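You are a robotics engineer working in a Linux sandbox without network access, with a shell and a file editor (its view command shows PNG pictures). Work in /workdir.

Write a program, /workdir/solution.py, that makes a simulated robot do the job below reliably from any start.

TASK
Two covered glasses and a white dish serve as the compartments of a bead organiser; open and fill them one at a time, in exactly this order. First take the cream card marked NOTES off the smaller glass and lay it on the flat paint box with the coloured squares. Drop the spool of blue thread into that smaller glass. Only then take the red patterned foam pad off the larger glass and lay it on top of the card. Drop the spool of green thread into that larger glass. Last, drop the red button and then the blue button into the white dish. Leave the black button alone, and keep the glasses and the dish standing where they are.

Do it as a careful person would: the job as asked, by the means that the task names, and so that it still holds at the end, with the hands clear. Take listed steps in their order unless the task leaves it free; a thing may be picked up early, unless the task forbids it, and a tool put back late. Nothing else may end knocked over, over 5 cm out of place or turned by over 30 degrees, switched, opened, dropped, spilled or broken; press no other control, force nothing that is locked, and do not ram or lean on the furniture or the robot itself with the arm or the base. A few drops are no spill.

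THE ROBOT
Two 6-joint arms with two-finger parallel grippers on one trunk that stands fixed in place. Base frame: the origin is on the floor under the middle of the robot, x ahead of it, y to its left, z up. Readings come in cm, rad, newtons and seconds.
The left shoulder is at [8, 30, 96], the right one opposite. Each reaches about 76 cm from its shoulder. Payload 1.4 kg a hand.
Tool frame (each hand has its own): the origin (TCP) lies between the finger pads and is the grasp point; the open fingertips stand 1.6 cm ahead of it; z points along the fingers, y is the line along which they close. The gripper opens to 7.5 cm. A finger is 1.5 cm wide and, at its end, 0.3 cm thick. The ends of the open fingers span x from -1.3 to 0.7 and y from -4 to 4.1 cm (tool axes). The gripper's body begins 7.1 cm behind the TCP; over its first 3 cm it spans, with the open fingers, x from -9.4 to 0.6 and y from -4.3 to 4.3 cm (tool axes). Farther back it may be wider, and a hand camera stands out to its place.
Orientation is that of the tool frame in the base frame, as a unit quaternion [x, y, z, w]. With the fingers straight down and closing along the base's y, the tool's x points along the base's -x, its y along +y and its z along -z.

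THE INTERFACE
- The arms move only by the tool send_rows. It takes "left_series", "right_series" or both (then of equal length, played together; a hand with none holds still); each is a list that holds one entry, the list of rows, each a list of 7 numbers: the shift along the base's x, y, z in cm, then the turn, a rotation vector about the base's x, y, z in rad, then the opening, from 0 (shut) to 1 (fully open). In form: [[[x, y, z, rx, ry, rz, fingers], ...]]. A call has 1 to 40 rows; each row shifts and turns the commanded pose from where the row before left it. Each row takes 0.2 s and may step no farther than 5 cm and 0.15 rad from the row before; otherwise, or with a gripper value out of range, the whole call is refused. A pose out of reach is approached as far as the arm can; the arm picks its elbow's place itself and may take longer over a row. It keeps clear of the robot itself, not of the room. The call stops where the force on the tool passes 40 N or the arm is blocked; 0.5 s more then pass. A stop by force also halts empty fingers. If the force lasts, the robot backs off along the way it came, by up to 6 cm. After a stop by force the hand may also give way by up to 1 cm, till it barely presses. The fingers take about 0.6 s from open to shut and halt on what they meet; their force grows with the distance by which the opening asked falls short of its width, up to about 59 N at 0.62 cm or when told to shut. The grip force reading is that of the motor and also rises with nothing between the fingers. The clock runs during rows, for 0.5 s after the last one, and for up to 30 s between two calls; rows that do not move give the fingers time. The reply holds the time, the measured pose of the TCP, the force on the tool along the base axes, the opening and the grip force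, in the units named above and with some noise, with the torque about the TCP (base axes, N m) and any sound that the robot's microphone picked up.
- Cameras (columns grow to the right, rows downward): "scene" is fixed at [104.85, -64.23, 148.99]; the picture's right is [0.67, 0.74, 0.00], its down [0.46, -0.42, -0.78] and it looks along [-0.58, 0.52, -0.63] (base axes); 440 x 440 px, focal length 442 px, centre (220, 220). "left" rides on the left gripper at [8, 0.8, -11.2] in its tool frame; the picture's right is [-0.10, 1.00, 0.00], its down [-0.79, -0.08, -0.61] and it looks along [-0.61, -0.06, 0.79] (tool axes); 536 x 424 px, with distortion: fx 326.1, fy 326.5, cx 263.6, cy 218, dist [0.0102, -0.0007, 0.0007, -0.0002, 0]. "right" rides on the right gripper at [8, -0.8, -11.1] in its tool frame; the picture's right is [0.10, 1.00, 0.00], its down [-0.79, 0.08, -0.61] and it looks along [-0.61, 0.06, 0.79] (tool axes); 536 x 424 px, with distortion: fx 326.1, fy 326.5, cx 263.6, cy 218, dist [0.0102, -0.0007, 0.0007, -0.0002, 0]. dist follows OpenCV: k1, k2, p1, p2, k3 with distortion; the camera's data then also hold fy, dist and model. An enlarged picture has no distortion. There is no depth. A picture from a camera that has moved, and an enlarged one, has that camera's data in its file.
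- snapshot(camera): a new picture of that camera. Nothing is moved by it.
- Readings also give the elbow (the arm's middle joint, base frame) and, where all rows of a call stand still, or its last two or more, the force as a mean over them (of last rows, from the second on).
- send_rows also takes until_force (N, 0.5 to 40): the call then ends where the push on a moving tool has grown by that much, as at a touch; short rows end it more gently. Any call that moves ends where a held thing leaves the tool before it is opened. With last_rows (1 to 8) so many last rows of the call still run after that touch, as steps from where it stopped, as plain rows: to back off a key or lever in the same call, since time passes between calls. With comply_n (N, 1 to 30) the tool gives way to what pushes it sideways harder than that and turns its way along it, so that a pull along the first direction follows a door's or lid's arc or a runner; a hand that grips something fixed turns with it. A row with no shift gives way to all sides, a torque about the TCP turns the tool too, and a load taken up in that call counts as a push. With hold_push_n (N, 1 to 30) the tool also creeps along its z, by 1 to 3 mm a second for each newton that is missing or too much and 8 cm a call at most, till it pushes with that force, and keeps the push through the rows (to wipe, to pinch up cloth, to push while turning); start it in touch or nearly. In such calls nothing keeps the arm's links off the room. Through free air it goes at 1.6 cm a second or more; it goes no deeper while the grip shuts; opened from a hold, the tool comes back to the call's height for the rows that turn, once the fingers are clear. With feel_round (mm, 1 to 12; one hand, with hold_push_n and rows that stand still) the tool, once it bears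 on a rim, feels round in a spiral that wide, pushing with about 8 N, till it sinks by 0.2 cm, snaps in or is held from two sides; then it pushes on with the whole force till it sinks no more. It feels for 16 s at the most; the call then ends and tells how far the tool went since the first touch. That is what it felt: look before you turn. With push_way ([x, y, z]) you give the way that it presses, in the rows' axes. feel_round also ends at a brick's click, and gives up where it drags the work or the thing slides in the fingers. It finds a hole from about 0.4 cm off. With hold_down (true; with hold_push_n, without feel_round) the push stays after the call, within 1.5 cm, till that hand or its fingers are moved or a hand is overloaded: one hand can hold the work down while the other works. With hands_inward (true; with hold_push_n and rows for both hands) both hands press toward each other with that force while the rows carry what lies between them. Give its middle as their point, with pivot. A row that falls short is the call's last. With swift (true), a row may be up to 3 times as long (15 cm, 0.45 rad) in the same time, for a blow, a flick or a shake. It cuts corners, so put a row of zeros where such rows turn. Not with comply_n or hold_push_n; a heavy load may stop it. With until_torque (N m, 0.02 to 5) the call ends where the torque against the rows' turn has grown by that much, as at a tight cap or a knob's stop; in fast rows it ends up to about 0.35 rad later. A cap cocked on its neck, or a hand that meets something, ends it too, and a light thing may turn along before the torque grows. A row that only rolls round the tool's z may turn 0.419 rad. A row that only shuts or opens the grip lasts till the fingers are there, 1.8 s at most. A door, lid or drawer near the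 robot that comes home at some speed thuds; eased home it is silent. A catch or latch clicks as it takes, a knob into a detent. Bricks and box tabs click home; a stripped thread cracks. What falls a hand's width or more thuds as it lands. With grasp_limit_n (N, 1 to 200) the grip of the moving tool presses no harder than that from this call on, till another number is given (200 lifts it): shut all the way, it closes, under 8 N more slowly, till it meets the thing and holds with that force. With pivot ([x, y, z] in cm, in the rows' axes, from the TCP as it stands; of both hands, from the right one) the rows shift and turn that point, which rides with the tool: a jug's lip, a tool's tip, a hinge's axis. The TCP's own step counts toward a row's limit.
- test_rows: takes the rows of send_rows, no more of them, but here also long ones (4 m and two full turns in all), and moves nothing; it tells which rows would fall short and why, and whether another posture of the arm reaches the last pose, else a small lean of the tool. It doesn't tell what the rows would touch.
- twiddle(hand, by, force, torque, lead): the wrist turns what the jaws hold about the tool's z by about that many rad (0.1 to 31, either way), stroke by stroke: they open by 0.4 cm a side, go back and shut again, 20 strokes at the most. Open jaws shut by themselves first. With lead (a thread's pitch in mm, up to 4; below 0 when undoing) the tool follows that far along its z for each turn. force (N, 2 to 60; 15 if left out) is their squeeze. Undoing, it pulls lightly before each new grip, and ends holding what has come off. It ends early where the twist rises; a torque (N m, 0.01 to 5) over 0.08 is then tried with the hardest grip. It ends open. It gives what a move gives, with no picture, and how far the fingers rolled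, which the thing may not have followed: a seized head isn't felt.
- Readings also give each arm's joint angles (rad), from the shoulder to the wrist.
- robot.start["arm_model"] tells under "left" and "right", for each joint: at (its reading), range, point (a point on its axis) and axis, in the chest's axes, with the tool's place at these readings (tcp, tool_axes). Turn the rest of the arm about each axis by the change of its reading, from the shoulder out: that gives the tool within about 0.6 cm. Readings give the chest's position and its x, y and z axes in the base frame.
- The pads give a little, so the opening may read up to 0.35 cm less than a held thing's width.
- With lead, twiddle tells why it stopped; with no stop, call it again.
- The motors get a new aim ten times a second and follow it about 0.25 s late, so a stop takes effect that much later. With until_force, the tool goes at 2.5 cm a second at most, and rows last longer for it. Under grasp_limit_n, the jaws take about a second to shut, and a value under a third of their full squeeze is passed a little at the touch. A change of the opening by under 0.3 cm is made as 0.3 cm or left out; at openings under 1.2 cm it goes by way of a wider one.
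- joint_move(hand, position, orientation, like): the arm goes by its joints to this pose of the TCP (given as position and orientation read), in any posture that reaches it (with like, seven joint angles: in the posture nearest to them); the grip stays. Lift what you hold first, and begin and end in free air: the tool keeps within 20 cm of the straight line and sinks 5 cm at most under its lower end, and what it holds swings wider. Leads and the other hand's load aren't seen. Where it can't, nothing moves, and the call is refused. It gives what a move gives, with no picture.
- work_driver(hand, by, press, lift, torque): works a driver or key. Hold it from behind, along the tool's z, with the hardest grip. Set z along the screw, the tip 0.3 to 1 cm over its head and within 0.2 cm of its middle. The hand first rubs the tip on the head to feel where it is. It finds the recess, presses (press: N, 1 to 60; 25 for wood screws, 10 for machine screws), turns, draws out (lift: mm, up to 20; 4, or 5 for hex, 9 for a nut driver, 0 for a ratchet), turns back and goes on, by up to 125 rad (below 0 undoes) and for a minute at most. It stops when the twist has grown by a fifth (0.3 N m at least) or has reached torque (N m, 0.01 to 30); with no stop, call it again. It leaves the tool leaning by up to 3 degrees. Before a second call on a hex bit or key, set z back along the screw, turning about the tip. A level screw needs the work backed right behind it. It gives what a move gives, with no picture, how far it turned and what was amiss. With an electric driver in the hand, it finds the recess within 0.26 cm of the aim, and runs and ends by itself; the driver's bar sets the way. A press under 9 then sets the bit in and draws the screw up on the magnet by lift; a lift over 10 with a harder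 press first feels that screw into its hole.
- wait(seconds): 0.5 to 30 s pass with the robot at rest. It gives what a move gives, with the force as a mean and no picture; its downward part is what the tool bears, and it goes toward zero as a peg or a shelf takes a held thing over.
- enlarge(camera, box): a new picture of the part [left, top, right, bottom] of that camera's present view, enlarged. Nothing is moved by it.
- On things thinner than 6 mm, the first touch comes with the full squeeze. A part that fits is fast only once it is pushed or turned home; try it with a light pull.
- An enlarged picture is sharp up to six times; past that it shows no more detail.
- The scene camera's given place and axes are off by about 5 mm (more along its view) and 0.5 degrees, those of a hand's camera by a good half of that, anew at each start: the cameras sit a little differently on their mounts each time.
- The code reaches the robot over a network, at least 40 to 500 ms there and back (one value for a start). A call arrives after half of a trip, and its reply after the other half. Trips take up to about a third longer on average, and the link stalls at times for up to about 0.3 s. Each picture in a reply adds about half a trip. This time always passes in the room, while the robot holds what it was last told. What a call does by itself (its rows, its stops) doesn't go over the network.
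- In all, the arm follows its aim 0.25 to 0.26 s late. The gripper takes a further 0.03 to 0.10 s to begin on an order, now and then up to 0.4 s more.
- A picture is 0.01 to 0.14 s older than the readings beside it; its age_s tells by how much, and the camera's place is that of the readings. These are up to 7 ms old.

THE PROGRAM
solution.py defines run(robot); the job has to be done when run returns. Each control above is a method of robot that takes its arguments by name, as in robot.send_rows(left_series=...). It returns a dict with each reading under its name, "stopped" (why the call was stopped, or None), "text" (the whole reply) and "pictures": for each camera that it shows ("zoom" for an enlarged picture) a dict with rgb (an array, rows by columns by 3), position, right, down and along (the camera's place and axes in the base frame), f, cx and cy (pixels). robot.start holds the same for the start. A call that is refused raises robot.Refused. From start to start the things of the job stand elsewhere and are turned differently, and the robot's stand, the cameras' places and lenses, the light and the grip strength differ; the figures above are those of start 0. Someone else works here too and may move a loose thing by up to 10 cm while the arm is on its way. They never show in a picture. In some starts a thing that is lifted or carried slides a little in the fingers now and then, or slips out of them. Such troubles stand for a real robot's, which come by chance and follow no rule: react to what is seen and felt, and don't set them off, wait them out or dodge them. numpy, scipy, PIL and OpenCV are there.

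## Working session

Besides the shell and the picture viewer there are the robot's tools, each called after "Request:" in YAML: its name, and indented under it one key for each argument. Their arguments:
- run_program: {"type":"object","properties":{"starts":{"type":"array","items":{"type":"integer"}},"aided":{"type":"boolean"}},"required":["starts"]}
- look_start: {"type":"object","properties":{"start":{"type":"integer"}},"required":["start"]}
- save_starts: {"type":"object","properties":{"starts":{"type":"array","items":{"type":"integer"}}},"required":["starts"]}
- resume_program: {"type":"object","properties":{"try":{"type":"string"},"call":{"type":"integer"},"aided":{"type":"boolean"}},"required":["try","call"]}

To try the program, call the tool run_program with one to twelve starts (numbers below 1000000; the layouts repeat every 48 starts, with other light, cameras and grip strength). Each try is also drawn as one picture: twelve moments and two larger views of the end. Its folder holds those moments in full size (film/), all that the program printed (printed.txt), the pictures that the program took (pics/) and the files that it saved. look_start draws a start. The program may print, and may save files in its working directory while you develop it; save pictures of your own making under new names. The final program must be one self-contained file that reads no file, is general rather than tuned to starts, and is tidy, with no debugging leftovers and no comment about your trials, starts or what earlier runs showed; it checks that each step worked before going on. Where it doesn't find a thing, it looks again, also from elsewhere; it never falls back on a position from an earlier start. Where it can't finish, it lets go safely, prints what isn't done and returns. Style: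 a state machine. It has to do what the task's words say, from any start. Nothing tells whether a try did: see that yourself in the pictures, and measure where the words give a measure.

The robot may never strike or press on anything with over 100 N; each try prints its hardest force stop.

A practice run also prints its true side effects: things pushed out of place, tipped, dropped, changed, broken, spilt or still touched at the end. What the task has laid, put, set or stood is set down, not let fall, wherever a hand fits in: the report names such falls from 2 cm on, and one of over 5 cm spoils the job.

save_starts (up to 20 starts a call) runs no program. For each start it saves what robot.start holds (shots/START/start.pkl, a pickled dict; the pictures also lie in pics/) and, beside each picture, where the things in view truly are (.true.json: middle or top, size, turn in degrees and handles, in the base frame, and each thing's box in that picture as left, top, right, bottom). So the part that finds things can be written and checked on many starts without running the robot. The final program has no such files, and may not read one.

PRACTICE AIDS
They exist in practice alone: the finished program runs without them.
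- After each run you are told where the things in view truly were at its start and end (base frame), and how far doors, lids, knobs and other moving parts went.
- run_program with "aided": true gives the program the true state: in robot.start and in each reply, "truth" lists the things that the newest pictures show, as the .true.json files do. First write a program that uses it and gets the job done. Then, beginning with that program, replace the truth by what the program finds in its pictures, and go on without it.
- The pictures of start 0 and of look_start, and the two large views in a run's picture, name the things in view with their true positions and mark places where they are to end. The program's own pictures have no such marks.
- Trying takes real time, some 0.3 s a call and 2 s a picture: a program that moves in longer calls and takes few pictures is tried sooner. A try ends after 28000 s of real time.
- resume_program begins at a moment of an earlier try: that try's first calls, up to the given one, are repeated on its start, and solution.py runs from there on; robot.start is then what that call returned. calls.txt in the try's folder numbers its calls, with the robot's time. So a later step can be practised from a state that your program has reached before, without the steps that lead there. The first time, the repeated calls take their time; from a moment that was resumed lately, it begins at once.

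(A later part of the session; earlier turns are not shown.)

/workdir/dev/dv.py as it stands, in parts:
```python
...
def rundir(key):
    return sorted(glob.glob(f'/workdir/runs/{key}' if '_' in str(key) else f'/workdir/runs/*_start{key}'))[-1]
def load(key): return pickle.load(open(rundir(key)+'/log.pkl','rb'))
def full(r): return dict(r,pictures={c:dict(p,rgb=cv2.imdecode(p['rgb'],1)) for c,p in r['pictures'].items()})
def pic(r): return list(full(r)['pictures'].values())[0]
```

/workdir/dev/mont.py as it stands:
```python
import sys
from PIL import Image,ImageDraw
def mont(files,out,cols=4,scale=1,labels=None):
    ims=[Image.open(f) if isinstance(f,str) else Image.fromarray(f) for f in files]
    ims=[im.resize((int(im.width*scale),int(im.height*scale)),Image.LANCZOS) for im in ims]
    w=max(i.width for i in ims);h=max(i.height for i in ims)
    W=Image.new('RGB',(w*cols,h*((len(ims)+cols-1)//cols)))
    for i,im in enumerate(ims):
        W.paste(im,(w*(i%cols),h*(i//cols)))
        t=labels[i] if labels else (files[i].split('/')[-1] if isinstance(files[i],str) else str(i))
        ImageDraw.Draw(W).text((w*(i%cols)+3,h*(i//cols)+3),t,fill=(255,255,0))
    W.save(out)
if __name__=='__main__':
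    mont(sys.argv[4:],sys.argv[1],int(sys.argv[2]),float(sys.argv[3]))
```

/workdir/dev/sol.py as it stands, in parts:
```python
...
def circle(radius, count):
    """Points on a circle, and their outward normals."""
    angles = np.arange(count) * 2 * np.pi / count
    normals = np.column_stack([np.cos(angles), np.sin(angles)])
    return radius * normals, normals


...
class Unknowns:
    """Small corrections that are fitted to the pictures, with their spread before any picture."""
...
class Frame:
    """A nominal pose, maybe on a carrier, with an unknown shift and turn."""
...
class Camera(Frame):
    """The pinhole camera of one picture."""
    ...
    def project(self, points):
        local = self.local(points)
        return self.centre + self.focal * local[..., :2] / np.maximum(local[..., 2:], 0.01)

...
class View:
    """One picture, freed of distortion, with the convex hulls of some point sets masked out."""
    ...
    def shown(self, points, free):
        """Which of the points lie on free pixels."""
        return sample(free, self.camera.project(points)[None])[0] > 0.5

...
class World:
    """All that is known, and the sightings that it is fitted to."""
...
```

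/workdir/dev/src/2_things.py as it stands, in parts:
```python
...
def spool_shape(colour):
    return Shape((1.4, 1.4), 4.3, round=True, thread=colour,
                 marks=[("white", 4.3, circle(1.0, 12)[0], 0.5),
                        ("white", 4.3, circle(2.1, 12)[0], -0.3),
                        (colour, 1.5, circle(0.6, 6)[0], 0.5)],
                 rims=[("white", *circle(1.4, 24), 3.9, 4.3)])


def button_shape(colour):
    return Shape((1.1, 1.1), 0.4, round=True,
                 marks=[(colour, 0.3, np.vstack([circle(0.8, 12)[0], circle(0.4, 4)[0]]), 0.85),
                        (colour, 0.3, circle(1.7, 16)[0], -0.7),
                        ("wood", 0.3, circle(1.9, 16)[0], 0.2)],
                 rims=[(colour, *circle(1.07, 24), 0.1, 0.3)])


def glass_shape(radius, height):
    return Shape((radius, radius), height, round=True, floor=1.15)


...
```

```bash
cd /workdir && cat dev/src/5_* dev/src/6_*
```

```text
# ---------------------------------------------------------------------------------------------
# Planning
# ---------------------------------------------------------------------------------------------

SHOULDER_PLATE = Shape((16.5, 46.0), 4.5), (np.array([6.5, 0.0, 85.0]), np.eye(3))
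SIGHT_PAST_FINGERS = 0.36
ALL_ROUND = np.radians(np.arange(0, 360, 7.5))


@dataclass
class Stage:
    """A pose of the tool, or one for each of many options, with the fingers' gap there."""
    pos: np.ndarray
    rot: np.ndarray
    gap: float
    loaded: bool = False

    def moved(self, shift):
        return replace(self, pos=self.pos + shift)

    def swung_up(self, arm, height):
        """Raised with the slight tilt that lets the shoulder do it alone."""
        out = (self.pos - arm.base) * [1, 1, 0]
        tilt = from_rotvec(np.cross(out, UP) * height / length(out)[:, None] ** 2)
        return replace(self, pos=self.pos + height * UP, rot=tilt @ self.rot)


@dataclass
class Options:
    """Alternative ways through some stages; fingertips and load may meet what is in `touching`."""
    stages: list
    cost: np.ndarray
    load: Thing = None
    hold: tuple = None
    touching: tuple = ()
    room: float = 0.35


@dataclass
class Way:
    """The chosen option, with the arm's posture at its first stage."""
    stages: list
    cost: float
    posture: np.ndarray
    hold: tuple


def sideways(yaw, tilt, side):
    """Tool orientations with one finger above the other, pointing along yaw and down by tilt."""
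    return turn(2, yaw) @ turn(1, tilt) @ turn(0, side * np.pi / 2) @ TOOL_AHEAD


def downward(yaw, lean):
    """Tool orientations that point down but for a lean about the closing line."""
    return turn(2, yaw) @ turn(1, lean) @ TOOL_DOWN


def looks(world, arm, point, distance, subject=None):
    """Poses from which the hand's camera sees a point past the fingertips and other things."""
    bearing, dip, roll, scale = combinations(ALL_ROUND[::4], np.radians([82, 66, 50]),
                                             ALL_ROUND[::4], (1.0, 1.35))
    sight = turn(2, bearing) @ turn(1, dip) @ turn(0, roll)
    rot = sight @ TOOL_AHEAD @ turn(1, SIGHT_PAST_FINGERS)
    pos = point - (distance * scale)[:, None] * sight[..., 0] - rot @ arm.mount[0]
    cost = 4 * ramp(dip, 1.2, 0.5) + 3 * scale
    line = point - np.arange(2.0, 15.0)[:, None] * sight[:, None, :, 0]
    for thing in world.placed:
        if thing is not subject and thing.top > point[2] + 3:
            gap = thing.shape.distance((line - thing.pos) @ thing.frame.rot).min(1)
            cost += (3 if thing.shape.floor else 12) * ramp(gap, 3, 0)
    return Options([Stage(pos, rot, arm.gap if arm.load else FULL_GAP, bool(arm.load))], cost,
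                   arm.load, arm.hold, room=3.0)


def pinches(cover, side):
    """Ways to take a cover by its faces where it overhangs its glass."""
    skew, offset, tilt = combinations(ALL_ROUND, (-2.6, -1.3, 0.0, 1.3, 2.6),
                                      np.radians([0, 6, 12, 18, 24, 30]))
    shape, reach = cover.shape, cover.support.shape.radius + 0.6
    back = np.sqrt(reach ** 2 - np.maximum(np.abs(offset) - 0.7, 0) ** 2)
    tip = rotate(turn(2, skew), at_height(np.column_stack([-back, offset]), shape.height / 2))
    face = place(tip, turn(2, skew), at_height(patch(1.45, 0.55, 30, 3) - [1.5, 0], 0.0))
    overlap = 3.0 * (shape.distance(face) < 0).mean(1)
    cost = (6 * ramp(overlap, 2.3, 0.9) ** 2 + 1.5 * np.abs(np.sin(2 * skew))
            + 0.25 * np.abs(offset) + 6 * tilt + np.where(overlap < 0.9, np.inf, 0))
    level, rot = sideways(cover.yaw + skew, 0.0, side), sideways(cover.yaw + skew, tilt, side)
    tip, ahead = place(*cover.pose, tip), level[..., 2]
    around = Stage(tip - TIP * rot[..., 2] + 0.2 * UP, rot, shape.height + 3.2)
    before = around.moved(-(overlap[:, None] + 1.5) * ahead)
    raised = around.moved((back + reach)[:, None] * (ahead - rot[..., 2]))
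    lifted = Stage(raised.pos + 3.5 * UP, rot, shape.height, loaded=True)
    return Options([before.moved(9 * UP), before, around, raised, lifted], cost, cover,
                   relative((tip - TIP * ahead, level), cover.pose))


def top_grips(arm, item):
    """Ways to take a spool by its upper end, or a button with the fingertips on the table."""
    yaw, lean = combinations(ALL_ROUND, np.radians(np.arange(-40, 41, 10)))
    rot, shape = downward(yaw, lean), item.shape
    if shape.height > 2:
        pos = item.pos + (shape.height - 0.7) * UP - rot @ [-0.3, 0, 0]
        gap, cost = 2 * shape.radius + 2.8, 3 * np.abs(lean)
    else:
        corner = np.column_stack([0.5 * np.clip(-3 * rot[:, 2, 0], -1, 1), 0 * yaw, 0 * yaw + TIP])
        pos = item.pos - 0.1 * UP - rotate(rot, corner)
        gap, cost = 2 * shape.radius + 2.0, 8 * np.abs(lean)
    around = Stage(pos, rot, gap)
    before = around.swung_up(arm, min(shape.height, 2.3) + 1.3)
    lifted = Stage(pos, rot, 2 * shape.radius, loaded=True).swung_up(arm, 4.0)
    return Options([before.swung_up(arm, 5.0), before, around, around, lifted], cost,
                   item, relative((pos, rot), item.pose), touching=(item.support,))


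def layings(cover, hold, support):
    """Ways to set a cover's far edge down, lower its near edge and slip the finger out."""
    side = np.sign(hold[1][1, 2])
    yaw, tilt, steep = combinations(ALL_ROUND, np.radians([12, 16, 21, 27]), np.radians([40, 32]))
    level, first, last = (sideways(yaw, angle, side) for angle in (0.0, tilt, steep))
    flat = resting_place(support) - level @ hold[0]
    underside = place(*hold, cover.shape.hull[cover.shape.hull[:, 2] == 0])
    far = underside[underside[:, 2].argmax()]
    touching = Stage(flat + (level - first) @ far + 0.35 * UP, first, cover.shape.height, True)
    tip = at_height((flat + TIP * level[..., 2])[:, :2], support.top + 0.55)
    gap = cover.shape.height + 3.0
    lowered = Stage(tip - last @ [0, -side * gap / 2, TIP], last, gap)
    out = lowered.moved(-3.8 * level[..., 2])
    askew = np.abs(np.sin(heading(level @ hold[1][:, 0]) - support.yaw))
    stages = [touching.moved(6 * UP - 2 * level[..., 2]), touching,
              Stage(touching.pos, first, cover.shape.height + 1.4), lowered, out, out.moved(5 * UP)]
    return Options(stages, 3 * askew + 6 * tilt - 8 * steep + 6, cover, hold,
                   touching=(support, support.support))


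def resting_place(support):
    """Where a cover is laid: on the paint box, that is over its raised half with the pans."""
    aside = -2.5 if support.shape is PAINT_BOX else 0.0
    return np.append((support.pos + aside * support.frame.rot[:, 1])[:2], support.top)


def droppings(arm, item, hold, vessel, spot):
    """Ways to let go of a thing as low over a spot in a vessel as the fingers have room for."""
    rim = vessel.shape.height - vessel.shape.floor
    lowest = max(0.9, rim - item.shape.height - 0.9)
    yaw, lean, fall, aside = combinations(ALL_ROUND[::3], np.radians(np.arange(-50, 51, 10)),
                                          lowest + 0.6 * np.arange(6), (0.0, 0.5))
    rot = downward(yaw, lean)
    middle = hold[0] + hold[1][:, 2] * item.shape.height / 2
    heights = vessel.level + vessel.shape.floor + fall + item.shape.height / 2
    pos = at_height(np.tile(spot, (len(yaw), 1)), heights) - rot @ middle
    inside = Stage(pos + aside[:, None] * rot[..., 0], rot, 2 * item.shape.radius, loaded=True)
    opened = Stage(inside.pos, rot, inside.gap + 0.7)
    rise = (rim + 3.0 - fall)[:, None]
    slant = 1 - np.abs((rot @ hold[1])[:, 2, 2])
    return Options([inside.swung_up(arm, rise), inside, opened, opened.swung_up(arm, rise)],
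                   1.6 * fall + 10 * slant + 0.5 * aside, item, hold)


class Planner:
    """Chooses among options and finds routes for one arm, clear of all that is known."""

    def __init__(self, world, arm):
        self.world, self.arm = world, arm
        self.random = np.random.default_rng(0)

    def clearances(self, postures, gap, load=None, hold=None, touching=()):
        """For each posture, the arm's distance from each obstacle; None stands for the table."""
        pos, rot, points, axes = linkage(self.arm.base, postures)
        hand = hand_balls(round(float(gap), 1))
        links, link_radii = link_balls(points, axes)
        groups = [links, place(pos, rot, hand[:, :3])]
        if hold:
            groups.append(place(*compose((pos, rot), hold), load.shape.hull))
        centres = np.concatenate(groups, 1)
        radii, bulky = np.zeros(centres.shape[1]), np.zeros(centres.shape[1], bool)
        radii[:len(link_radii) + len(hand)] = np.append(link_radii, hand[:, 3])
        bulky[:len(link_radii) + len(hand)] = np.append(link_radii > 0, hand[:, 2] < -1)
        solids = [(thing, thing.shape, thing.pose) for thing in self.world.placed
                  if thing is not load] + [("plate", *SHOULDER_PLATE)]
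        gaps = {name: shape.distance((centres - pose[0]) @ pose[1]) for name, shape, pose in solids}
        gaps[None] = centres[..., 2] - TABLE
        columns = [(each - radii)[:, bulky | (name not in touching)].min(1)
                   for name, each in gaps.items()]
        others, other_radii = self.world.other(self.arm).balls()
        some = (radii > 0) | (np.arange(len(radii)) % 8 == 0)
        apart = length(centres[:, some, None] - others) - radii[some, None] - other_radii
        camera = length(links - groups[1][:, -1:]) - link_radii - hand[-1, 3]
        return np.column_stack(columns + [apart.min((1, 2)) - 3, camera.min(1)])

    def slack(self, postures):
        """How far the nearest joint is from its limit."""
        readings = postures - self.arm.error_at(USUAL_POSTURE)
        slack = np.minimum(readings - JOINT_LOW, JOINT_HIGH - readings).min(-1)
        return np.nan_to_num(slack, nan=-1.0)

    def best(self, options, effort=None):
        """The cheapest way that the arm can take, or None; effort prices its first posture."""
        postures = np.array([solve_posture(self.arm.base, stage.pos, stage.rot)
                             for stage in options.stages])
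        slack = self.slack(postures).min(0)
        able = np.flatnonzero((slack > 0) & np.isfinite(options.cost))
        if not len(able):
            return None
        postures = postures[:, able]
        hold = options.hold and (np.broadcast_to(options.hold[0], (len(slack), 3))[able],
                                 np.broadcast_to(options.hold[1], (len(slack), 3, 3))[able])
        room = np.min([self.clearances(each, stage.gap, options.load, stage.loaded and hold,
                                       options.touching)
                       for stage, each in zip(options.stages, postures)], 0) - options.room
        cost = (options.cost[able] + 4 * (ramp(room, 2.5, 0) ** 4).sum(1)
                + 2 * ramp(slack[able], 0.15, 0) + np.where(room.min(1) < 0, np.inf, 0))
        cost += effort(postures[0]) if effort else np.sqrt(length(postures[0] - self.arm.posture))
        i = cost.argmin()
        if np.isinf(cost[i]):
            return None
        stages = [replace(stage, pos=stage.pos[able[i]], rot=stage.rot[able[i]])
                  for stage in options.stages]
        return Way(stages, cost[i], postures[0, i], hold and (hold[0][i], hold[1][i]))

    def detours(self, start, goal):
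        """Lists of postures to pass on the way, from none over raised ones to random ones."""
        raising = np.array([0.0, -1.0, 0.0, 1.0, 0.0, 0.0])
        middle = (start + goal) / 2
        yield []
        for amount in (0.15, 0.3, 0.5):
            yield [middle + amount * raising]
            yield [start + amount * raising, goal + amount * raising]
        for scatter in np.linspace(0.1, 0.5, 120):
            yield [posture + self.random.uniform(0.1, 0.6) * raising
                   + self.random.normal(0, share * scatter, 6)
                   for posture, share in ((start, 0.5), (middle, 1.0), (goal, 0.5))]

    def route(self, goal, gap, room=3.0):
        """Postures that lead to the goal with the most room on the way, or None."""
        arm, best, least_lack = self.arm, None, np.inf
        start, error = arm.posture, arm.error_at(USUAL_POSTURE)
        for detour in self.detours(start, goal):
            corners = np.array([start, *(np.clip(each, JOINT_LOW + error, JOINT_HIGH + error)
                                         for each in detour), goal])
            path = np.vstack([np.linspace(a, b, 2 + int(length(b - a) / 0.04))
                              for a, b in zip(corners, corners[1:])])
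            found = self.clearances(path, gap, arm.load, arm.hold)
            wanted = np.minimum(found[0] + 6 * length(path - start)[:, None],
                                found[-1] + 6 * length(path - goal)[:, None])
            lack = (np.minimum(wanted - 0.4, room) - found).max()
            if lack <= 0:
                return path
            if lack < least_lack and (found > np.minimum(found[[0, -1]].min(0) - 0.2, 0.8)).all():
                best, least_lack = path, lack
        return best
# ---------------------------------------------------------------------------------------------
# Moving and looking
# ---------------------------------------------------------------------------------------------

FRICTION_LAG = np.radians([0.2, 0.65, 0.48, 0.28, 0.36, 0.3])
PARKED = np.array([0.35, -0.35, 0.45, 1.2, 0.0, 0.0])
BRISK, CAREFUL, GENTLE = (3.6, 0.12), (2.4, 0.09), (0.8, 0.05)     # cm and rad a row
MOST_ROWS = 40


class Setback(Exception):
    """Something did not go as planned."""


def eased(poses, pace):
    """Fractional indices into a path, one a row, that start and end slowly and keep a pace."""
    pos, rot = poses
    rows = np.maximum(length(np.diff(pos, axis=0)) / pace[0],
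                      length(to_rotvec(rot[1:] @ inverse(rot[:-1]))) / pace[1])
    rows = np.append(0, np.cumsum(rows + 1e-6))
    count = int(rows[-1]) + 3
    speeds = np.minimum(np.minimum(np.arange(count), np.arange(count)[::-1]) + 1, 3)
    return np.interp(np.cumsum(speeds) / speeds.sum() * rows[-1], rows, np.arange(len(rows)))


def between(values, indices):
    """The rows of an array at fractional indices."""
    return np.apply_along_axis(lambda each: np.interp(indices, np.arange(len(each)), each), 0,
                               np.asarray(values, float))


class Rig:
    """Sends the robot its orders and keeps the world's model up with the replies."""

    def __init__(self, robot, world):
        self.robot, self.world = robot, world

    def send(self, arm, commands, gaps, **settings):
        """Plays joint commands as rows; an arm that is stopped starts afresh from where it is."""
        for first in range(0, len(commands), MOST_ROWS):
            part = slice(first, first + MOST_ROWS)
            pos, rot = linkage(arm.nominal_base, np.vstack([arm.command, commands[part]]))[:2]
            shifts, turns = np.diff(pos, axis=0), to_rotvec(rot[1:] @ inverse(rot[:-1]))
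            rows = np.column_stack([shifts / np.maximum(1, length(shifts) / 4.99)[:, None],
                                    turns / np.maximum(1, length(turns) / 0.149)[:, None],
                                    np.clip(np.divide(gaps[part], FULL_GAP), 0, 1)])
            reply = self.robot.send_rows(**{arm.name + "_series": [rows.tolist()]}, **settings)
            for each in self.world.arms:
                each.read(reply)
            arm.command, arm.opening = commands[part][-1], gaps[part][-1]
            if reply["stopped"] or "out of reach" in reply["text"]:
                arm.command = arm.reading
                raise Setback(reply["stopped"] or "a pose was out of reach")

    def follow(self, arm, postures, gaps):
        """Moves through true postures, leading each joint by what its friction holds back."""
        readings = np.array([arm.reading_for(posture) for posture in postures])
        leads = [arm.command - arm.reading]
        for step in np.diff(np.vstack([arm.reading, readings]), axis=0):
            leads.append(np.clip(leads[-1] + 4 * step, -FRICTION_LAG, FRICTION_LAG))
        commands = readings + leads[1:]
        self.send(arm, np.vstack([commands, commands[-1]]), np.append(gaps, gaps[-1]))

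    def settle(self, arm, stage, tolerance=0.15):
        """Corrects what is left of the tool's distance from a stage."""
        target = arm.reading_for(solve_posture(arm.base, stage.pos, stage.rot))
        for _ in range(3):
            if length(arm.pose[0] - stage.pos) < tolerance:
                return
            error, lead = target - arm.reading, arm.command - arm.reading
            onward = error * lead > 0
            lead = np.where(onward, np.clip(np.abs(lead), 0.7 * FRICTION_LAG, 3 * FRICTION_LAG),
                            0.7 * FRICTION_LAG) * np.clip(error / 0.002, -1, 1)
            self.send(arm, np.tile(target + lead, (2, 1)), [arm.opening] * 2)

    def travel(self, arm, posture, gap=FULL_GAP):
        """Goes to a posture by a clear route; an empty hand takes the gap on the way."""
        path = Planner(self.world, arm).route(posture, arm.gap if arm.load else max(gap, arm.gap))
        if path is None:
            raise Setback("no clear route")
        indices = eased(linkage(arm.base, path)[:2], CAREFUL if arm.load else BRISK)
        gaps = np.linspace(arm.opening, 0.0 if arm.load else gap, len(indices))
        self.follow(arm, between(path, indices), gaps)

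    def glide(self, arm, *stages):
        """Goes slowly through some stages in straight lines."""
        (pos, rot), postures, gaps = arm.pose, [arm.posture], [arm.opening]
        shares = np.linspace(0.05, 1, 20)[:, None]
        for stage in stages:
            rots = from_rotvec(shares * to_rotvec(stage.rot @ rot.T)) @ rot
            postures.extend(solve_posture(arm.base, pos + shares * (stage.pos - pos), rots))
            gaps.extend(gaps[-1] + shares[:, 0] * ((0.0 if arm.load else stage.gap) - gaps[-1]))
            pos, rot = stage.pos, stage.rot
        if np.isnan(postures).any():
            raise Setback("a pose was out of reach")
        indices = eased(linkage(arm.base, postures)[:2], GENTLE)
        self.follow(arm, between(postures, indices), between(gaps, indices))

    def set_gap(self, arm, gap, **settings):
        self.send(arm, np.tile(arm.command, (2, 1)), [gap] * 2, **settings)

    def park(self, arm):
        posture = PARKED * [arm.side, 1, 1, 1, 1, 1]
        if length(posture - arm.posture) > 0.15:
            self.travel(arm, posture)

    def snap(self, arm):
        return self.world.view(self.robot.snapshot(camera=arm.name)["pictures"][arm.name], arm)

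    def zoom(self, point, radius):
        """An enlarged view from the scene camera round a point; None if that is out of sight."""
        picture = self.robot.start["pictures"]["scene"]
        camera = Camera(picture, camera_pose(picture), self.world.scene_error)
        size = np.array(picture["rgb"].shape[1::-1])
        half = int(min(radius * camera.focal / length(point - camera.pos), size.min() / 2))
        middle = np.clip(camera.project(point), half, size - half).astype(int)
        if np.abs(middle - camera.project(point)).max() > 1.3 * half:
            return None
        box = np.append(middle - half, middle + half).tolist()
        return self.world.view(self.robot.enlarge(camera="scene", box=box)["pictures"]["zoom"])

    def look_at(self, arm, point, distance, subject=None, effort=None):
        """A view of a point from the arm's camera; None if the arm has no pose for that."""
        way = Planner(self.world, arm).best(looks(self.world, arm, point, distance, subject),
                                            effort)
        if not way:
            return None
        self.travel(arm, way.posture)
        return self.snap(arm)
```

```bash
cd /workdir && cat dev/src/7_*
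```

```text
# ---------------------------------------------------------------------------------------------
# The job
# ---------------------------------------------------------------------------------------------

class State(enum.Enum):
    SURVEY = enum.auto()
    CALIBRATE = enum.auto()
    PLAN = enum.auto()
    APPROACH = enum.auto()
    GRASP = enum.auto()
    CARRY = enum.auto()
    RELEASE = enum.auto()
    VERIFY = enum.auto()
    FINISH = enum.auto()
    DONE = enum.auto()


class Job:
    """The state machine; each state is the method of its name and returns the next state."""

    def __init__(self, robot):
        self.world = world = World(robot.start)
        self.rig = Rig(robot, world)
        self.steps = [(world.card, world.box), (world.spools["blue"], world.small_glass),
                      (world.pad, world.card), (world.spools["green"], world.large_glass),
                      (world.buttons["red"], world.dish), (world.buttons["blue"], world.dish)]
        self.views = []
        self.arm = self.side = self.way = None

    def run(self):
        state = State.SURVEY
        while state is not State.DONE:
            state = getattr(self, state.name.lower())()

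    @property
    def item(self):
        return self.steps[0][0]

    @property
    def target(self):
        return self.steps[0][1]

    def survey(self):
        for arm in self.world.arms:
            self.rig.follow(arm, arm.posture + np.linspace(0, 0.35, 7)[1:, None] * [0, 0, -1, 0.5, 0, 0],
                            [FULL_GAP] * 6)
            self.rig.park(arm)
        views = [self.rig.zoom(np.array([WORK_MIDDLE[0], y, TABLE + 3]), 26) for y in (-40, -15, 10, 35, 60)]
        for arm in self.world.arms:
            for x, y in ((48, 40), (56, 15)):
                views.append(self.rig.look_at(arm, np.array([x, WORK_MIDDLE[1] + arm.side * y, TABLE]), 40))
            self.rig.park(arm)
        self.views = [view for view in views if view]
        self.world.take_stock(self.views, 7.0, 1)
        return State.CALIBRATE

    def calibrate(self):
        world = self.world
        subjects = ([world.card, world.box, world.spools["blue"], world.card, world.buttons["blue"]],
                    [world.pad, world.dish, world.box, world.spools["green"], world.buttons["red"]])
        for arm, things in zip(world.arms, subjects):
            visited = [USUAL_POSTURE]
            for thing in things:
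                if thing.frame:
                    view = self.rig.look_at(arm, thing.pos, 30, thing, lambda postures: -4 * length(postures[:, None] - visited).min(1) + length(postures - arm.posture))
                    visited.append(arm.posture)
                    if view:
                        self.views.append(view)
            self.rig.park(arm)
        world.take_stock(self.views, 5.0, 1)
        world.take_stock(self.views, 1.5, 2)
        self.views = []
        return State.PLAN

    def grasps(self, arm, side):
        return Planner(self.world, arm).best(pinches(self.item, side) if side else top_grips(arm, self.item))

    def releases(self, arm, hold):
        item, target = self.steps[0]
        if target.shape.floor:
            spot = target.pos[:2]
            if target is self.world.dish:
                spot = spot + [0, 1.15 if item is self.world.buttons["blue"] else -1.15]
            return Planner(self.world, arm).best(droppings(arm, item, hold, target, spot))
        return Planner(self.world, arm).best(layings(item, hold, target))

    def plan(self):
        choices = []
        for arm in self.world.arms:
            self.rig.park(arm)
        for arm in self.world.arms:
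            for side in ((0,) if self.item.shape.round else (1, -1)):
                grasp = self.grasps(arm, side)
                release = grasp and self.releases(arm, grasp.hold)
                if release:
                    choices.append((grasp.cost + release.cost, arm, side, grasp))
        _, self.arm, self.side, self.way = min(choices, key=lambda choice: choice[0])
        return State.APPROACH

    def approach(self):
        arm = self.arm
        self.rig.travel(arm, self.way.posture, self.way.stages[0].gap)
        frame = self.item.frame
        if self.item not in self.world.observe(self.rig.snap(arm), [self.item]):
            print("NOT SEEN")
            self.world.observe(self.rig.look_at(arm, self.item.pos, 36, self.item), [self.item])
        if self.item.frame is not frame:
            return State.PLAN
        self.way = self.grasps(arm, self.side)
        return State.GRASP if length(self.way.posture - arm.posture) < 0.4 else State.APPROACH

    def grasp(self):
        arm, rig = self.arm, self.rig
        _, before, around, closing, lifted = self.way.stages
        rig.glide(arm, before)
        was = self.item.pos
        self.world.observe(rig.snap(arm), [self.item])
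        around, closing, lifted = (stage.moved(self.item.pos - was) for stage in (around, closing, lifted))
        rig.settle(arm, before)
        rig.glide(arm, around)
        rig.settle(arm, around, 0.2)
        rig.glide(arm, closing)
        rig.set_gap(arm, 0.0, grasp_limit_n=25)
        arm.load, arm.hold, self.item.frame = self.item, self.way.hold, None
        rig.glide(arm, lifted)
        return State.CARRY

    def carry(self):
        arm = self.arm
        self.way = self.releases(arm, arm.hold)
        self.rig.travel(arm, self.way.posture)
        self.world.observe(self.rig.snap(arm), [self.target])
        self.way = self.releases(arm, arm.hold)
        return State.RELEASE if length(self.way.posture - arm.posture) < 0.4 else State.CARRY

    def release(self):
        arm, rig = self.arm, self.rig
        above, lowest, opened, *away = self.way.stages
        rig.glide(arm, above)
        rig.glide(arm, lowest)
        rig.settle(arm, lowest, 0.25)
        self.item.support = self.target
        pose = compose(arm.pose, arm.hold)
        arm.load = arm.hold = None
        rig.set_gap(arm, opened.gap)
        for stage in away:
            rig.glide(arm, stage)
        if not self.target.shape.floor:
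            self.item.put(*pose)
        return State.VERIFY

    def verify(self):
        view = self.rig.look_at(self.arm, self.target.pos + self.target.shape.height / 2 * UP, 26, self.target)
        self.world.observe(view, [self.item])
        self.steps.pop(0)
        return State.PLAN if self.steps else State.FINISH

    def finish(self):
        for arm in self.world.arms:
            self.rig.park(arm)
        return State.DONE


def run(robot):
    Job(robot).run()
```

```bash
cd /workdir && ls runs | tail -20 && cat dev/show.py dev/replay.py && head -150 runs/009_start0/printed.txt | cut -c1-200
```

```text
004_start0
005_start0
005_start12
005_start26
005_start4
006_start1
007_start1
008_start12
009_start0
009_start1
009_start13
009_start25
009_start3
009_start43
009_start5
009_start7
"""show.py cols scale run:call,call ..."""
from dv import *
ims=[];lab=[]
for a in sys.argv[3:]:
    k,N=a.split(':');L=load(k)
    for i in map(int,N.split(',')): ims.append((255*(pic(L[i][2])['rgb']/255.)**.75).astype('u1'));lab.append(f'{k}:{i}')
mont(ims,'/workdir/pics/a.png',int(sys.argv[1]),float(sys.argv[2]),lab)
"""replays logged replies through the run's own program (with the present wrapper)"""
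from dv import *
import io,contextlib,shutil
class Fake:
    class Refused(Exception): pass
    def __init__(s,L): s.L=L;s.i=0;s.start=full(L[0][2])
    def __getattr__(s,n):
        def f(**k):
            s.i+=1;assert s.L[s.i][0]==n,(s.i,n,s.L[s.i][0]);return full(s.L[s.i][2])
        return f
def module(key):
    import types;m=types.ModuleType('rp');sys.modules['rp']=m
    exec(open(rundir(key)+'/solution.py').read().split('# ---- dev wrapper')[0]+open('/workdir/dev/wrap.py').read(),m.__dict__);return m
if __name__=='__main__':
  os.makedirs('/tmp/rp',exist_ok=True);os.chdir('/tmp/rp')
  for key in sys.argv[1:]:
    o=io.StringIO()
    with contextlib.redirect_stdout(o): module(key).run(Fake(load(key)))
    print(key,[l for l in o.getvalue().split('\n') if l][-2:]);shutil.copy('cases.pkl',rundir(key))
#0 t=0 SURVEY card
    {'foam pad': ([45.8, -25.7], 3), 'card': ([56.3, 23.2], 4), 'paint box': ([46.1, 3.1], 4), 'white dish': ([60.6, -47.0], 1), 'blue spool': ([38.4, 25.1], 5), 'green spool': ([44.9, -46.0], 2), 're
    [-1.86  1.02 -0.16] [ 0.32 -0.52 -0.45 -1.62 -0.51 -1.98] [-0.19 -0.35  0.03]
    [ 0.55  0.51 -0.23] [-0.08  0.24  0.97  2.32 -0.15 -0.76] [-0.29  0.1  -0.05]
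#19 t=33 CALIBRATE card
    {'foam pad': ([45.7, -25.7], 5), 'card': ([56.5, 23.1], 6), 'paint box': ([46.2, 3.1], 6), 'white dish': ([60.5, -47.1], 3), 'blue spool': ([38.6, 25.0], 7), 'green spool': ([44.6, -46.0], 4), 're
    [-2.06  0.95 -0.2 ] [ 0.42 -0.3  -0.49 -2.4  -0.57 -2.14] [-0.18 -0.22  0.06]
    [ 0.99  0.6  -0.55] [ 0.24  0.2  -0.27  4.24 -1.12  0.23] [-0.3   0.1  -0.07]
#42 t=95 PLAN card
#42 t=95 APPROACH card left [23.05 37.59 99.83] gap 7.5 0.1
   #44 saw ['card', 'blue spool'] corr [0.19 0.02 0.1 ]
#44 t=109 GRASP card left [50.65 30.47 97.26] gap 3.4 0.1
   #45 glide err [ 0.13 -0.05 -0.2 ] tilt 6 F [-2.0, 0.3, 1.9] gap 3.4
   #46 saw [] corr [0. 0. 0.]
   #48 glide err [-0.04 -0.07 -0.27] tilt 6 F [-2.8, 1.0, 2.8] gap 3.4
   #51 glide err [-0.18 -0.12 -0.15] tilt 6 F [0.9, 0.4, -3.0] gap 3.4
   #53 glide err [-0.07  0.09 -0.42] tilt 6 F [0.6, -1.1, -3.7] gap 0.19
#53 t=126 CARRY card left [52.93 27.57 92.44] gap 0.19 24.7
   #55 saw ['paint box'] corr [0.02 0.05 0.01]
#55 t=134 RELEASE card left [40.   -1.32 92.6 ] gap 0.19 25.4
   #56 glide err [-0.03  0.01 -0.3 ] tilt 21 F [-0.5, 0.9, 0.5] gap 0.19
   #57 glide err [-0.17 -0.16 -0.12] tilt 21 F [-0.9, -0.2, 1.0] gap 0.19
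   #60 glide err [-0.01 -0.03 -0.02] tilt 40 F [-2.4, 4.0, 0.7] gap 3.08
   #61 glide err [-0.11 -0.08 -0.33] tilt 40 F [2.2, -4.1, -1.9] gap 3.08
   #62 glide err [ 0.11  0.02 -0.29] tilt 40 F [0.6, -0.3, -2.5] gap 3.08
#62 t=149 VERIFY card left [38.98 -1.47 89.1 ] gap 3.08 0.1
   #64 saw ['card'] corr [ 0. -0. -0.]
#64 t=153 PLAN blue spool left [40.79  1.94 92.56] gap 7.48 0.1
#65 t=159 APPROACH blue spool left [22.78 37.73 99.73] gap 7.48 0.1
   #67 saw ['card', 'blue spool'] corr [-0.01  0.06 -0.03]
#67 t=163 GRASP blue spool left [38.14 25.03 91.83] gap 5.58 0.1
   #68 glide err [-0.21  0.04 -0.1 ] tilt 84 F [-3.0, 0.2, 0.0] gap 5.58
   #69 saw ['blue spool'] corr [ 0.01 -0.03  0.01]
   #71 glide err [-0.08  0.14 -0.09] tilt 90 F [-3.7, -0.3, 0.8] gap 5.58
   #72 glide err [-0.11 -0.1  -0.2 ] tilt 90 F [-4.0, 1.9, -1.0] gap 5.58
   #74 glide err [-0.03  0.11 -0.23] tilt 83 F [2.7, -0.5, -2.1] gap 2.64
#74 t=176 CARRY blue spool left [38.33 25.18 87.36] gap 2.64 23.8
   #76 saw ['black button'] corr [-0.05 -0.11 -0.07]
#76 t=180 RELEASE blue spool left [55.68 23.06 94.13] gap 2.64 22.9
   #77 glide err [-0.02  0.06 -0.23] tilt 63 F [-3.8, 0.1, -1.2] gap 2.64
   #78 glide err [-0.13  0.04 -0.02] tilt 70 F [4.6, -0.5, 1.3] gap 2.64
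   #80 glide err [-0.28 -0.04 -0.71] tilt 63 F [5.8, -0.2, -0.3] gap 3.54
#80 t=190 VERIFY blue spool left [55.42 23.03 93.7 ] gap 3.54 0.0
   #82 saw [] corr [0. 0. 0.]
#82 t=196 PLAN foam pad left [52.04 20.24 95.87] gap 7.5 0.1
#83 t=202 APPROACH foam pad right [ 25.58 -36.34 100.1 ] gap 7.5 0.1
   #85 saw ['foam pad', 'red button', 'blue button'] corr [-0.19 -0.49  0.12]
#85 t=207 GRASP foam pad right [ 36.45 -22.39  99.15] gap 4.0 0.1
   #86 glide err [-0.04  0.01 -0.32] tilt 18 F [-1.0, 1.0, 1.9] gap 4.0
   #87 saw [] corr [0. 0. 0.]
   #91 glide err [-0.34 -0.36 -0.63] tilt 18 F [-3.0, -1.4, 1.7] gap 4.0
   #95 glide err [ 0.16  0.   -0.01] tilt 18 F [-0.8, -0.5, -3.4] gap 4.0
   #97 glide err [ 0.    0.18 -0.14] tilt 18 F [0.6, -0.6, -2.5] gap 0.42
#97 t=229 CARRY foam pad right [ 40.25 -23.66  96.51] gap 0.42 27.2
   #99 saw ['card'] corr [ 0.14 -0.08 -0.19]
#99 t=233 RELEASE foam pad right [41.6  -3.97 92.53] gap 0.42 27.3
   #100 glide err [-0.01 -0.01  0.03] tilt 21 F [2.1, 1.6, -2.2] gap 0.42
   #101 glide err [-0.01 -0.06 -0.31] tilt 21 F [-0.1, 0.6, -0.2] gap 0.42
   #104 glide err [-0.01 -0.02 -0.11] tilt 40 F [-1.6, -1.2, -1.9] gap 3.72
   #105 glide err [-0.05 -0.15 -0.27] tilt 40 F [2.9, 2.1, -2.1] gap 3.72
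   #106 glide err [ 0.13  0.07 -0.11] tilt 40 F [1.3, -0.3, -3.3] gap 3.72
#106 t=248 VERIFY foam pad right [40.6  -4.33 89.71] gap 3.72 0.0
   #108 saw ['foam pad', 'blue button'] corr [ 0.15 -0.18  0.14] MOVED foam pad [ 1.47 -0.5  -0.25]
#108 t=251 PLAN green spool right [41.15 -2.54 92.99] gap 7.46 0.0
#109 t=257 APPROACH green spool right [ 26.21 -36.24  99.82] gap 7.46 0.0
   #111 saw ['white dish', 'green spool', 'red button'] corr [0.09 0.25 0.03]
#111 t=262 GRASP green spool right [ 44.38 -45.64  92.19] gap 5.56 0.1
   #112 glide err [ 0.02 -0.14 -0.17] tilt 85 F [-4.3, 2.3, 1.3] gap 5.56
   #113 saw ['green spool', 'red button'] corr [0.09 0.15 0.08]
   #115 glide err [ 0.07 -0.09 -0.03] tilt 90 F [-5.0, 2.5, 0.2] gap 5.56
   #116 glide err [ 0.14  0.07 -0.03] tilt 90 F [-2.2, 0.3, 0.1] gap 5.56
   #118 glide err [ 0.04  0.21 -0.3 ] tilt 84 F [4.7, -2.8, 0.2] gap 2.58
#118 t=276 CARRY green spool right [ 44.25 -45.63  87.29] gap 2.58 22.5
   #120 saw ['white dish', 'red button'] corr [-0.06 -0.11 -0.08]
#120 t=280 RELEASE green spool right [ 44.94 -25.8   95.47] gap 2.58 22.6
   #121 glide err [-0.13 -0.05 -0.16] tilt 69 F [0.7, -0.1, -1.6] gap 2.58
   #122 glide err [ 0.01  0.1  -0.07] tilt 80 F [-4.1, -0.7, -1.0] gap 2.58
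   #124 glide err [-0.04 -0.07 -0.04] tilt 69 F [4.2, 0.9, 0.6] gap 3.49
#124 t=291 VERIFY green spool right [ 45.14 -25.68  95.68] gap 3.49 0.1
   #126 saw ['red button', 'blue button'] corr [-0.04  0.08  0.09]
#126 t=293 PLAN red button right [ 43.79 -26.57  97.75] gap 7.48 0.1
#127 t=296 APPROACH red button right [ 26.13 -36.24  99.93] gap 7.48 0.1
   #129 saw ['red button'] corr [ 0.03 -0.01  0.01]
#129 t=302 GRASP red button right [ 47.18 -35.52  88.07] gap 4.18 0.1
   #130 glide err [ 0.   -0.05  0.04] tilt 88 F [-5.8, 0.5, 0.8] gap 4.18
   #131 saw ['red button'] corr [0.09 0.01 0.05]
   #132 glide err [0.09 0.03 0.23] tilt 90 F [-3.9, 0.1, 1.9] gap 4.18
   #136 glide err [ 0.13 -0.09  0.27] tilt 90 F [5.8, -1.4, 5.4] gap 4.18
   #138 glide err [-0.02 -0.02 -0.38] tilt 84 F [4.8, -0.5, -1.3] gap 2.07
#138 t=318 CARRY red button right [ 47.11 -35.63  85.05] gap 2.07 22.1
   #140 saw ['white dish'] corr [ 0.2   0.02 -0.43] MOVED white dish [ 0.46 -0.58 -0.03]
#140 t=321 RELEASE red button right [ 60.35 -47.65  86.94] gap 2.07 22.0
   #141 glide err [-0.03 -0.12  0.02] tilt 57 F [-8.3, 2.6, 0.0] gap 2.07
   #142 glide err [0.13 0.15 0.04] tilt 60 F [-7.5, 2.5, -1.8] gap 2.07
   #144 glide err [-0.22  0.14 -0.76] tilt 57 F [5.3, -0.3, 0.7] gap 2.87
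#144 t=329 VERIFY red button right [ 60.51 -48.02  86.55] gap 2.87 0.0
   #146 saw ['white dish'] corr [ 0.02 -0.   -0.02] MOVED white dish [-0.57  0.46 -0.02]
#146 t=333 PLAN blue button right [ 56.98 -46.3   93.79] gap 7.46 0.0
#147 t=337 APPROACH blue button right [ 25.98 -36.42  99.88] gap 7.46 0.1
   #149 saw ['blue button'] corr [0.04 0.1  0.05]
#149 t=343 GRASP blue button right [ 43.13 -14.97  88.47] gap 4.35 0.0
   #150 glide err [ 0.06 -0.08  0.04] tilt 87 F [-4.8, -1.8, 0.1] gap 4.35
   #151 saw ['blue button'] corr [0.14 0.08 0.1 ]
   #153 glide err [-0.04  0.13 -0.  ] tilt 90 F [-2.4, -1.1, 1.2] gap 4.35
   #154 glide err [-0.04 -0.04 -0.03] tilt 90 F [-4.5, -1.4, 1.1] gap 4.35
   #156 glide err [ 0.03  0.07 -0.29] tilt 84 F [4.9, 1.5, -0.1] gap 2.06
#156 t=356 CARRY blue button right [ 42.97 -15.09  85.17] gap 2.06 21.4
   #158 saw ['white dish'] corr [-0.03 -0.01 -0.23] MOVED white dish [ 1.08 -0.12  0.01]
#158 t=363 CARRY blue button right [ 60.11 -46.05  87.28] gap 2.06 21.8
   #160 saw ['white dish'] corr [ 0.09 -0.02  0.02]
#160 t=367 RELEASE blue button right [ 60.96 -46.4   87.64] gap 2.06 21.5
   #161 glide err [-0.18  0.2  -0.37] tilt 57 F [7.1, -3.4, 0.5] gap 2.06
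   #162 glide err [-0.01 -0.28  0.17] tilt 60 F [-7.6, 2.2, -0.3] gap 2.06
   #165 glide err [-0.2  -0.1  -0.65] tilt 57 F [4.9, -2.4, -0.5] gap 2.86
#165 t=376 VERIFY blue button right [ 60.19 -46.27  86.66] gap 2.86 0.0
   #167 saw ['white dish'] corr [-0.04 -0.01 -0.04]
#167 t=379 FINISH  right [ 58.33 -43.55  93.94] gap 7.5 0.0
END t=384 calls 169 cpu 23
```

```bash
cd /workdir/dev && python show.py 4 0.9 009_start0:44,46,55,64,67,69,76,82,99,120,126,131,140,146,158,167
```

```text
(no output)
```

View /workdir/pics/a.png

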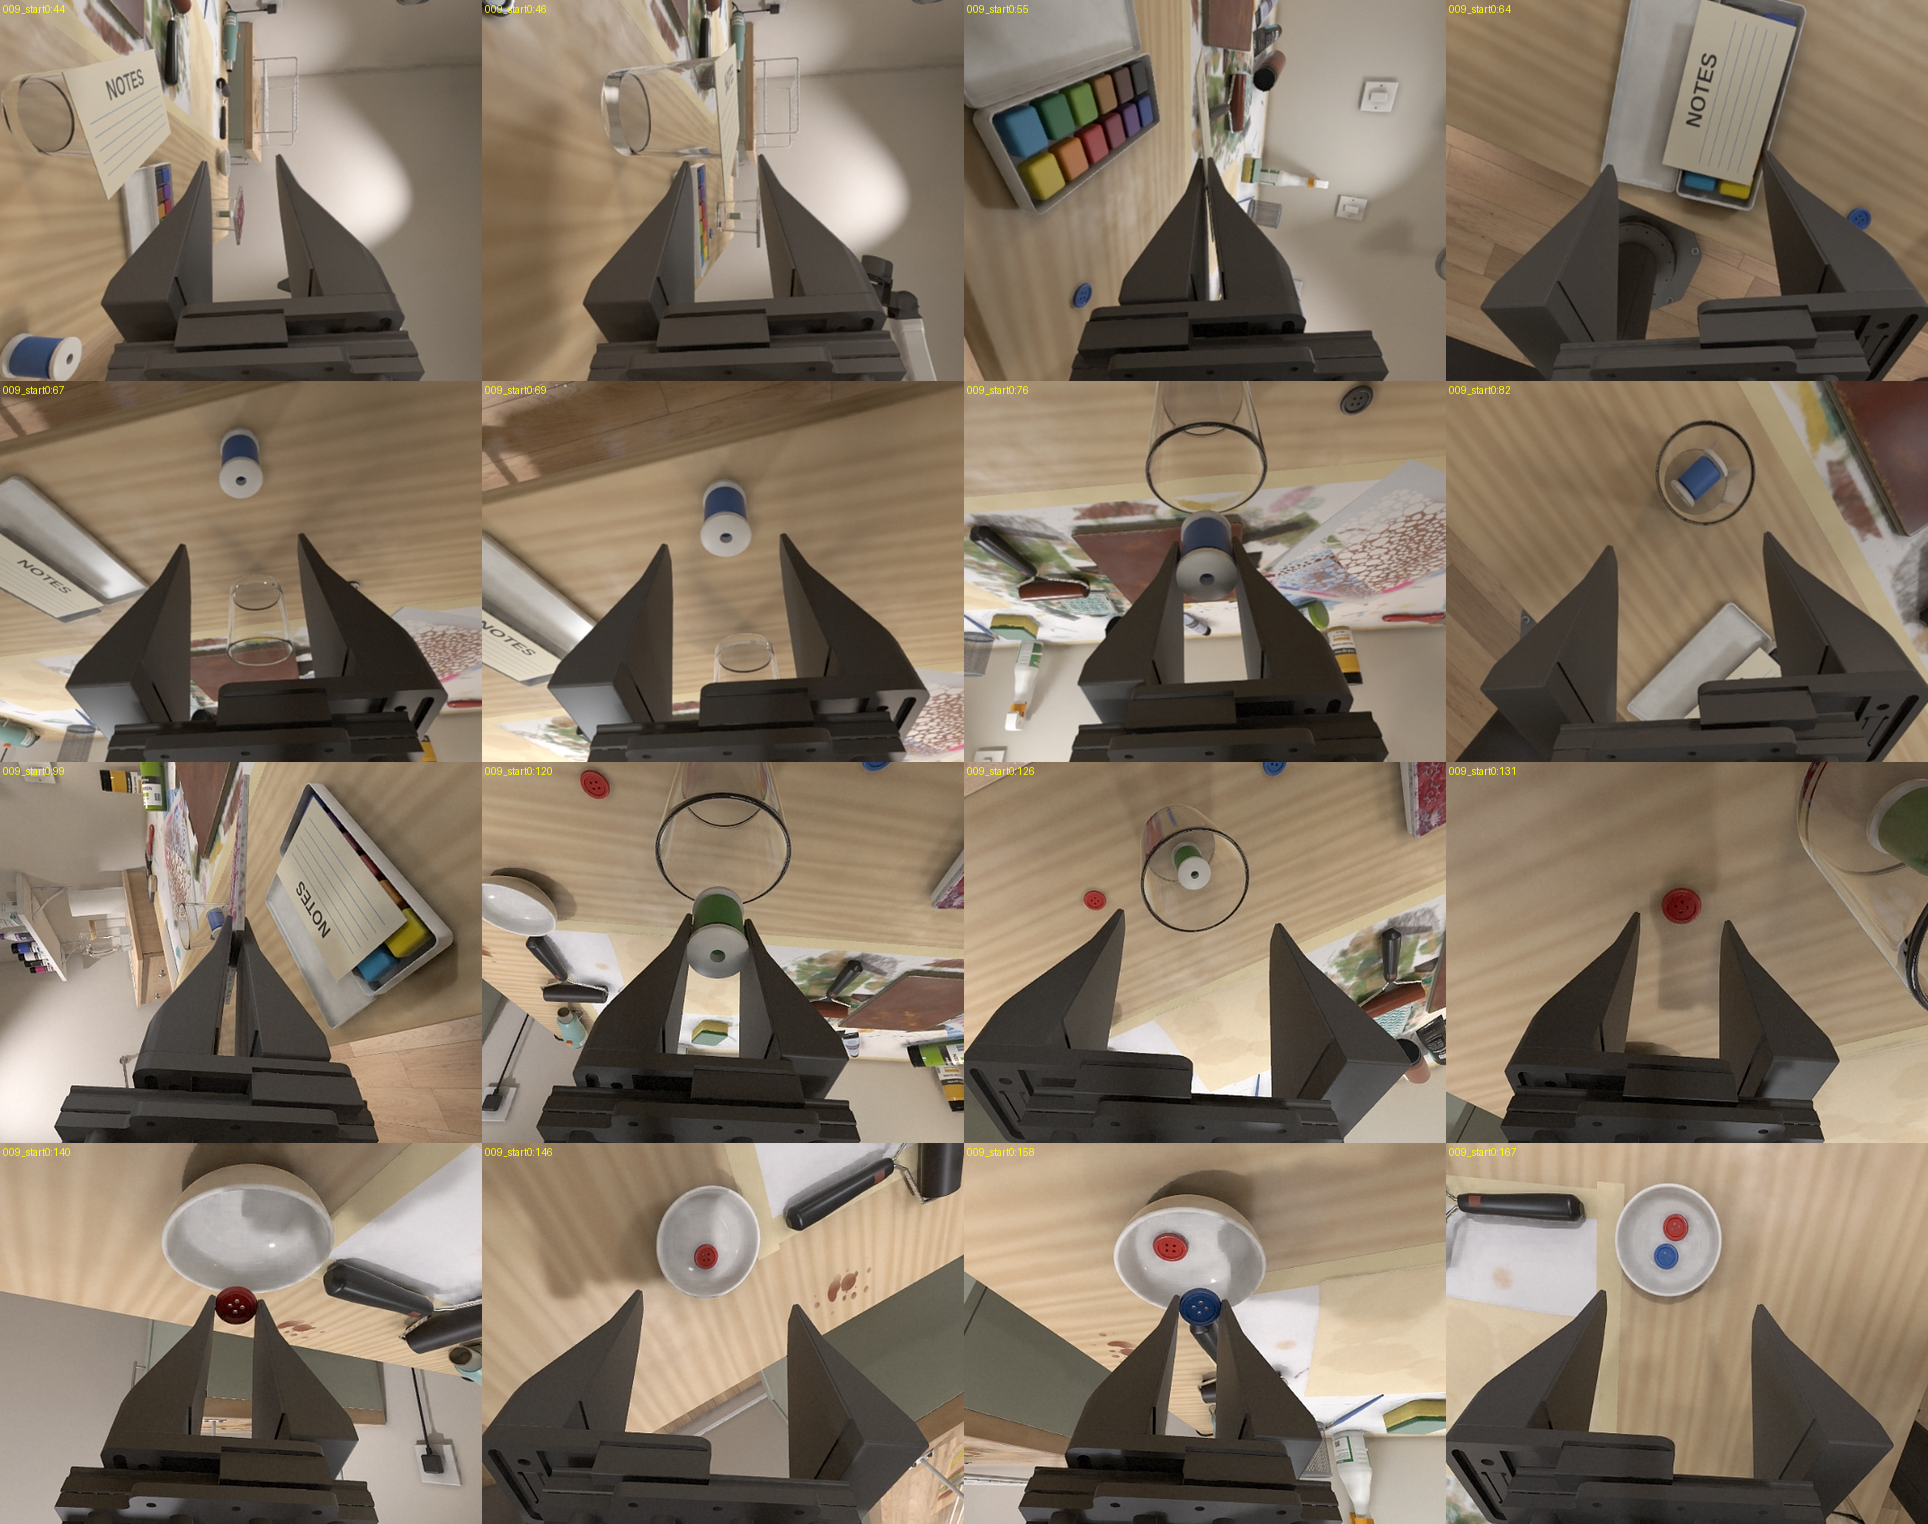

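```bash
cd /workdir/dev && cat > vt.py <<'EOF'
"""vision test set helpers"""
from dv import *
SH=lambda n:{'card':sol.CARD,'foam pad':sol.PAD,'paint box':sol.PAINT_BOX,'white dish':sol.DISH}.get(n) or (spool_shape(n.split()[0]) if 'spool' in n else button_shape(n.split()[0]) if 'button' in n else glass_shape(3.5,8.) if 'smaller' in n else glass_shape(4.,9.2))
def cases(keys,want=None):
    for key in keys:
        L=load(key);w=World(full(L[0][2]));by={t.name:t for t in w.things}
        for c in pickle.load(open(rundir(key)+'/cases.pkl','rb')):
            if want and not want(c): continue
            p=pic(L[c['i']][2]);cam=Camera(p,c['pose'],Unknowns([1]*6))
            for t in w.things: t.frame=None
            for n,(pos,rot,sup) in c['things'].items():
                by[n].support=sup and by[sup];by[n].frame=Frame((pos,rot),Unknowns([1]*6))
            v=View(p,cam,c['hulls'],c['margin']);v.tag=f"{key.split('start')[-1]}:{c['i']}";v.case=c
            yield w,v
def crop(v,t,im=None,size=240,m=1.25):
    u=v.camera.project(t.hull);c=(u.min(0)+u.max(0))/2;h=max(np.ptp(u,axis=0).max()/2*m,15);k=size/2/h
    M=np.array([[k,0,size/2-k*c[0]],[0,k,size/2-k*c[1]]])
    im=(255*(v.image/255.)**.75).astype('u1') if im is None else im
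    return cv2.warpAffine(im,M,(size,size),flags=cv2.INTER_LINEAR),lambda p:p*k+M[:,2]
def dots(im,P,col):
    for u in P:
        if abs(u).max()<3000: cv2.circle(im,tuple(np.rint(u).astype(int).tolist()),1,col,-1)
R9=['009_start%d'%i for i in (0,1,3,5,7,13,25,43)]
EOF
cat > t9.py <<'EOF'
from vt import *
ims=[];lab=[]
for w,v in cases(R9,lambda c:c['state'] in('carry','verify') and 'spool' in c['step'][0]):
    t=w.small_glass if 'blue' in v.case['step'][0] else w.large_glass
    ims.append(crop(v,t)[0]);lab.append(v.tag)
for w,v in cases(R9,lambda c:c['i'] in (31,87,108,104,102,85)):
    if w.pad.frame and v.shown(w.pad.hull,v.free).mean()>.8: ims.append(crop(v,w.pad)[0]);lab.append(v.tag)
mont(ims[-40:],'/workdir/pics/a.png',8,1,lab[-40:])
EOF
ulimit -v 3000000; timeout 300 python t9.py
```

```text
(no output)
```

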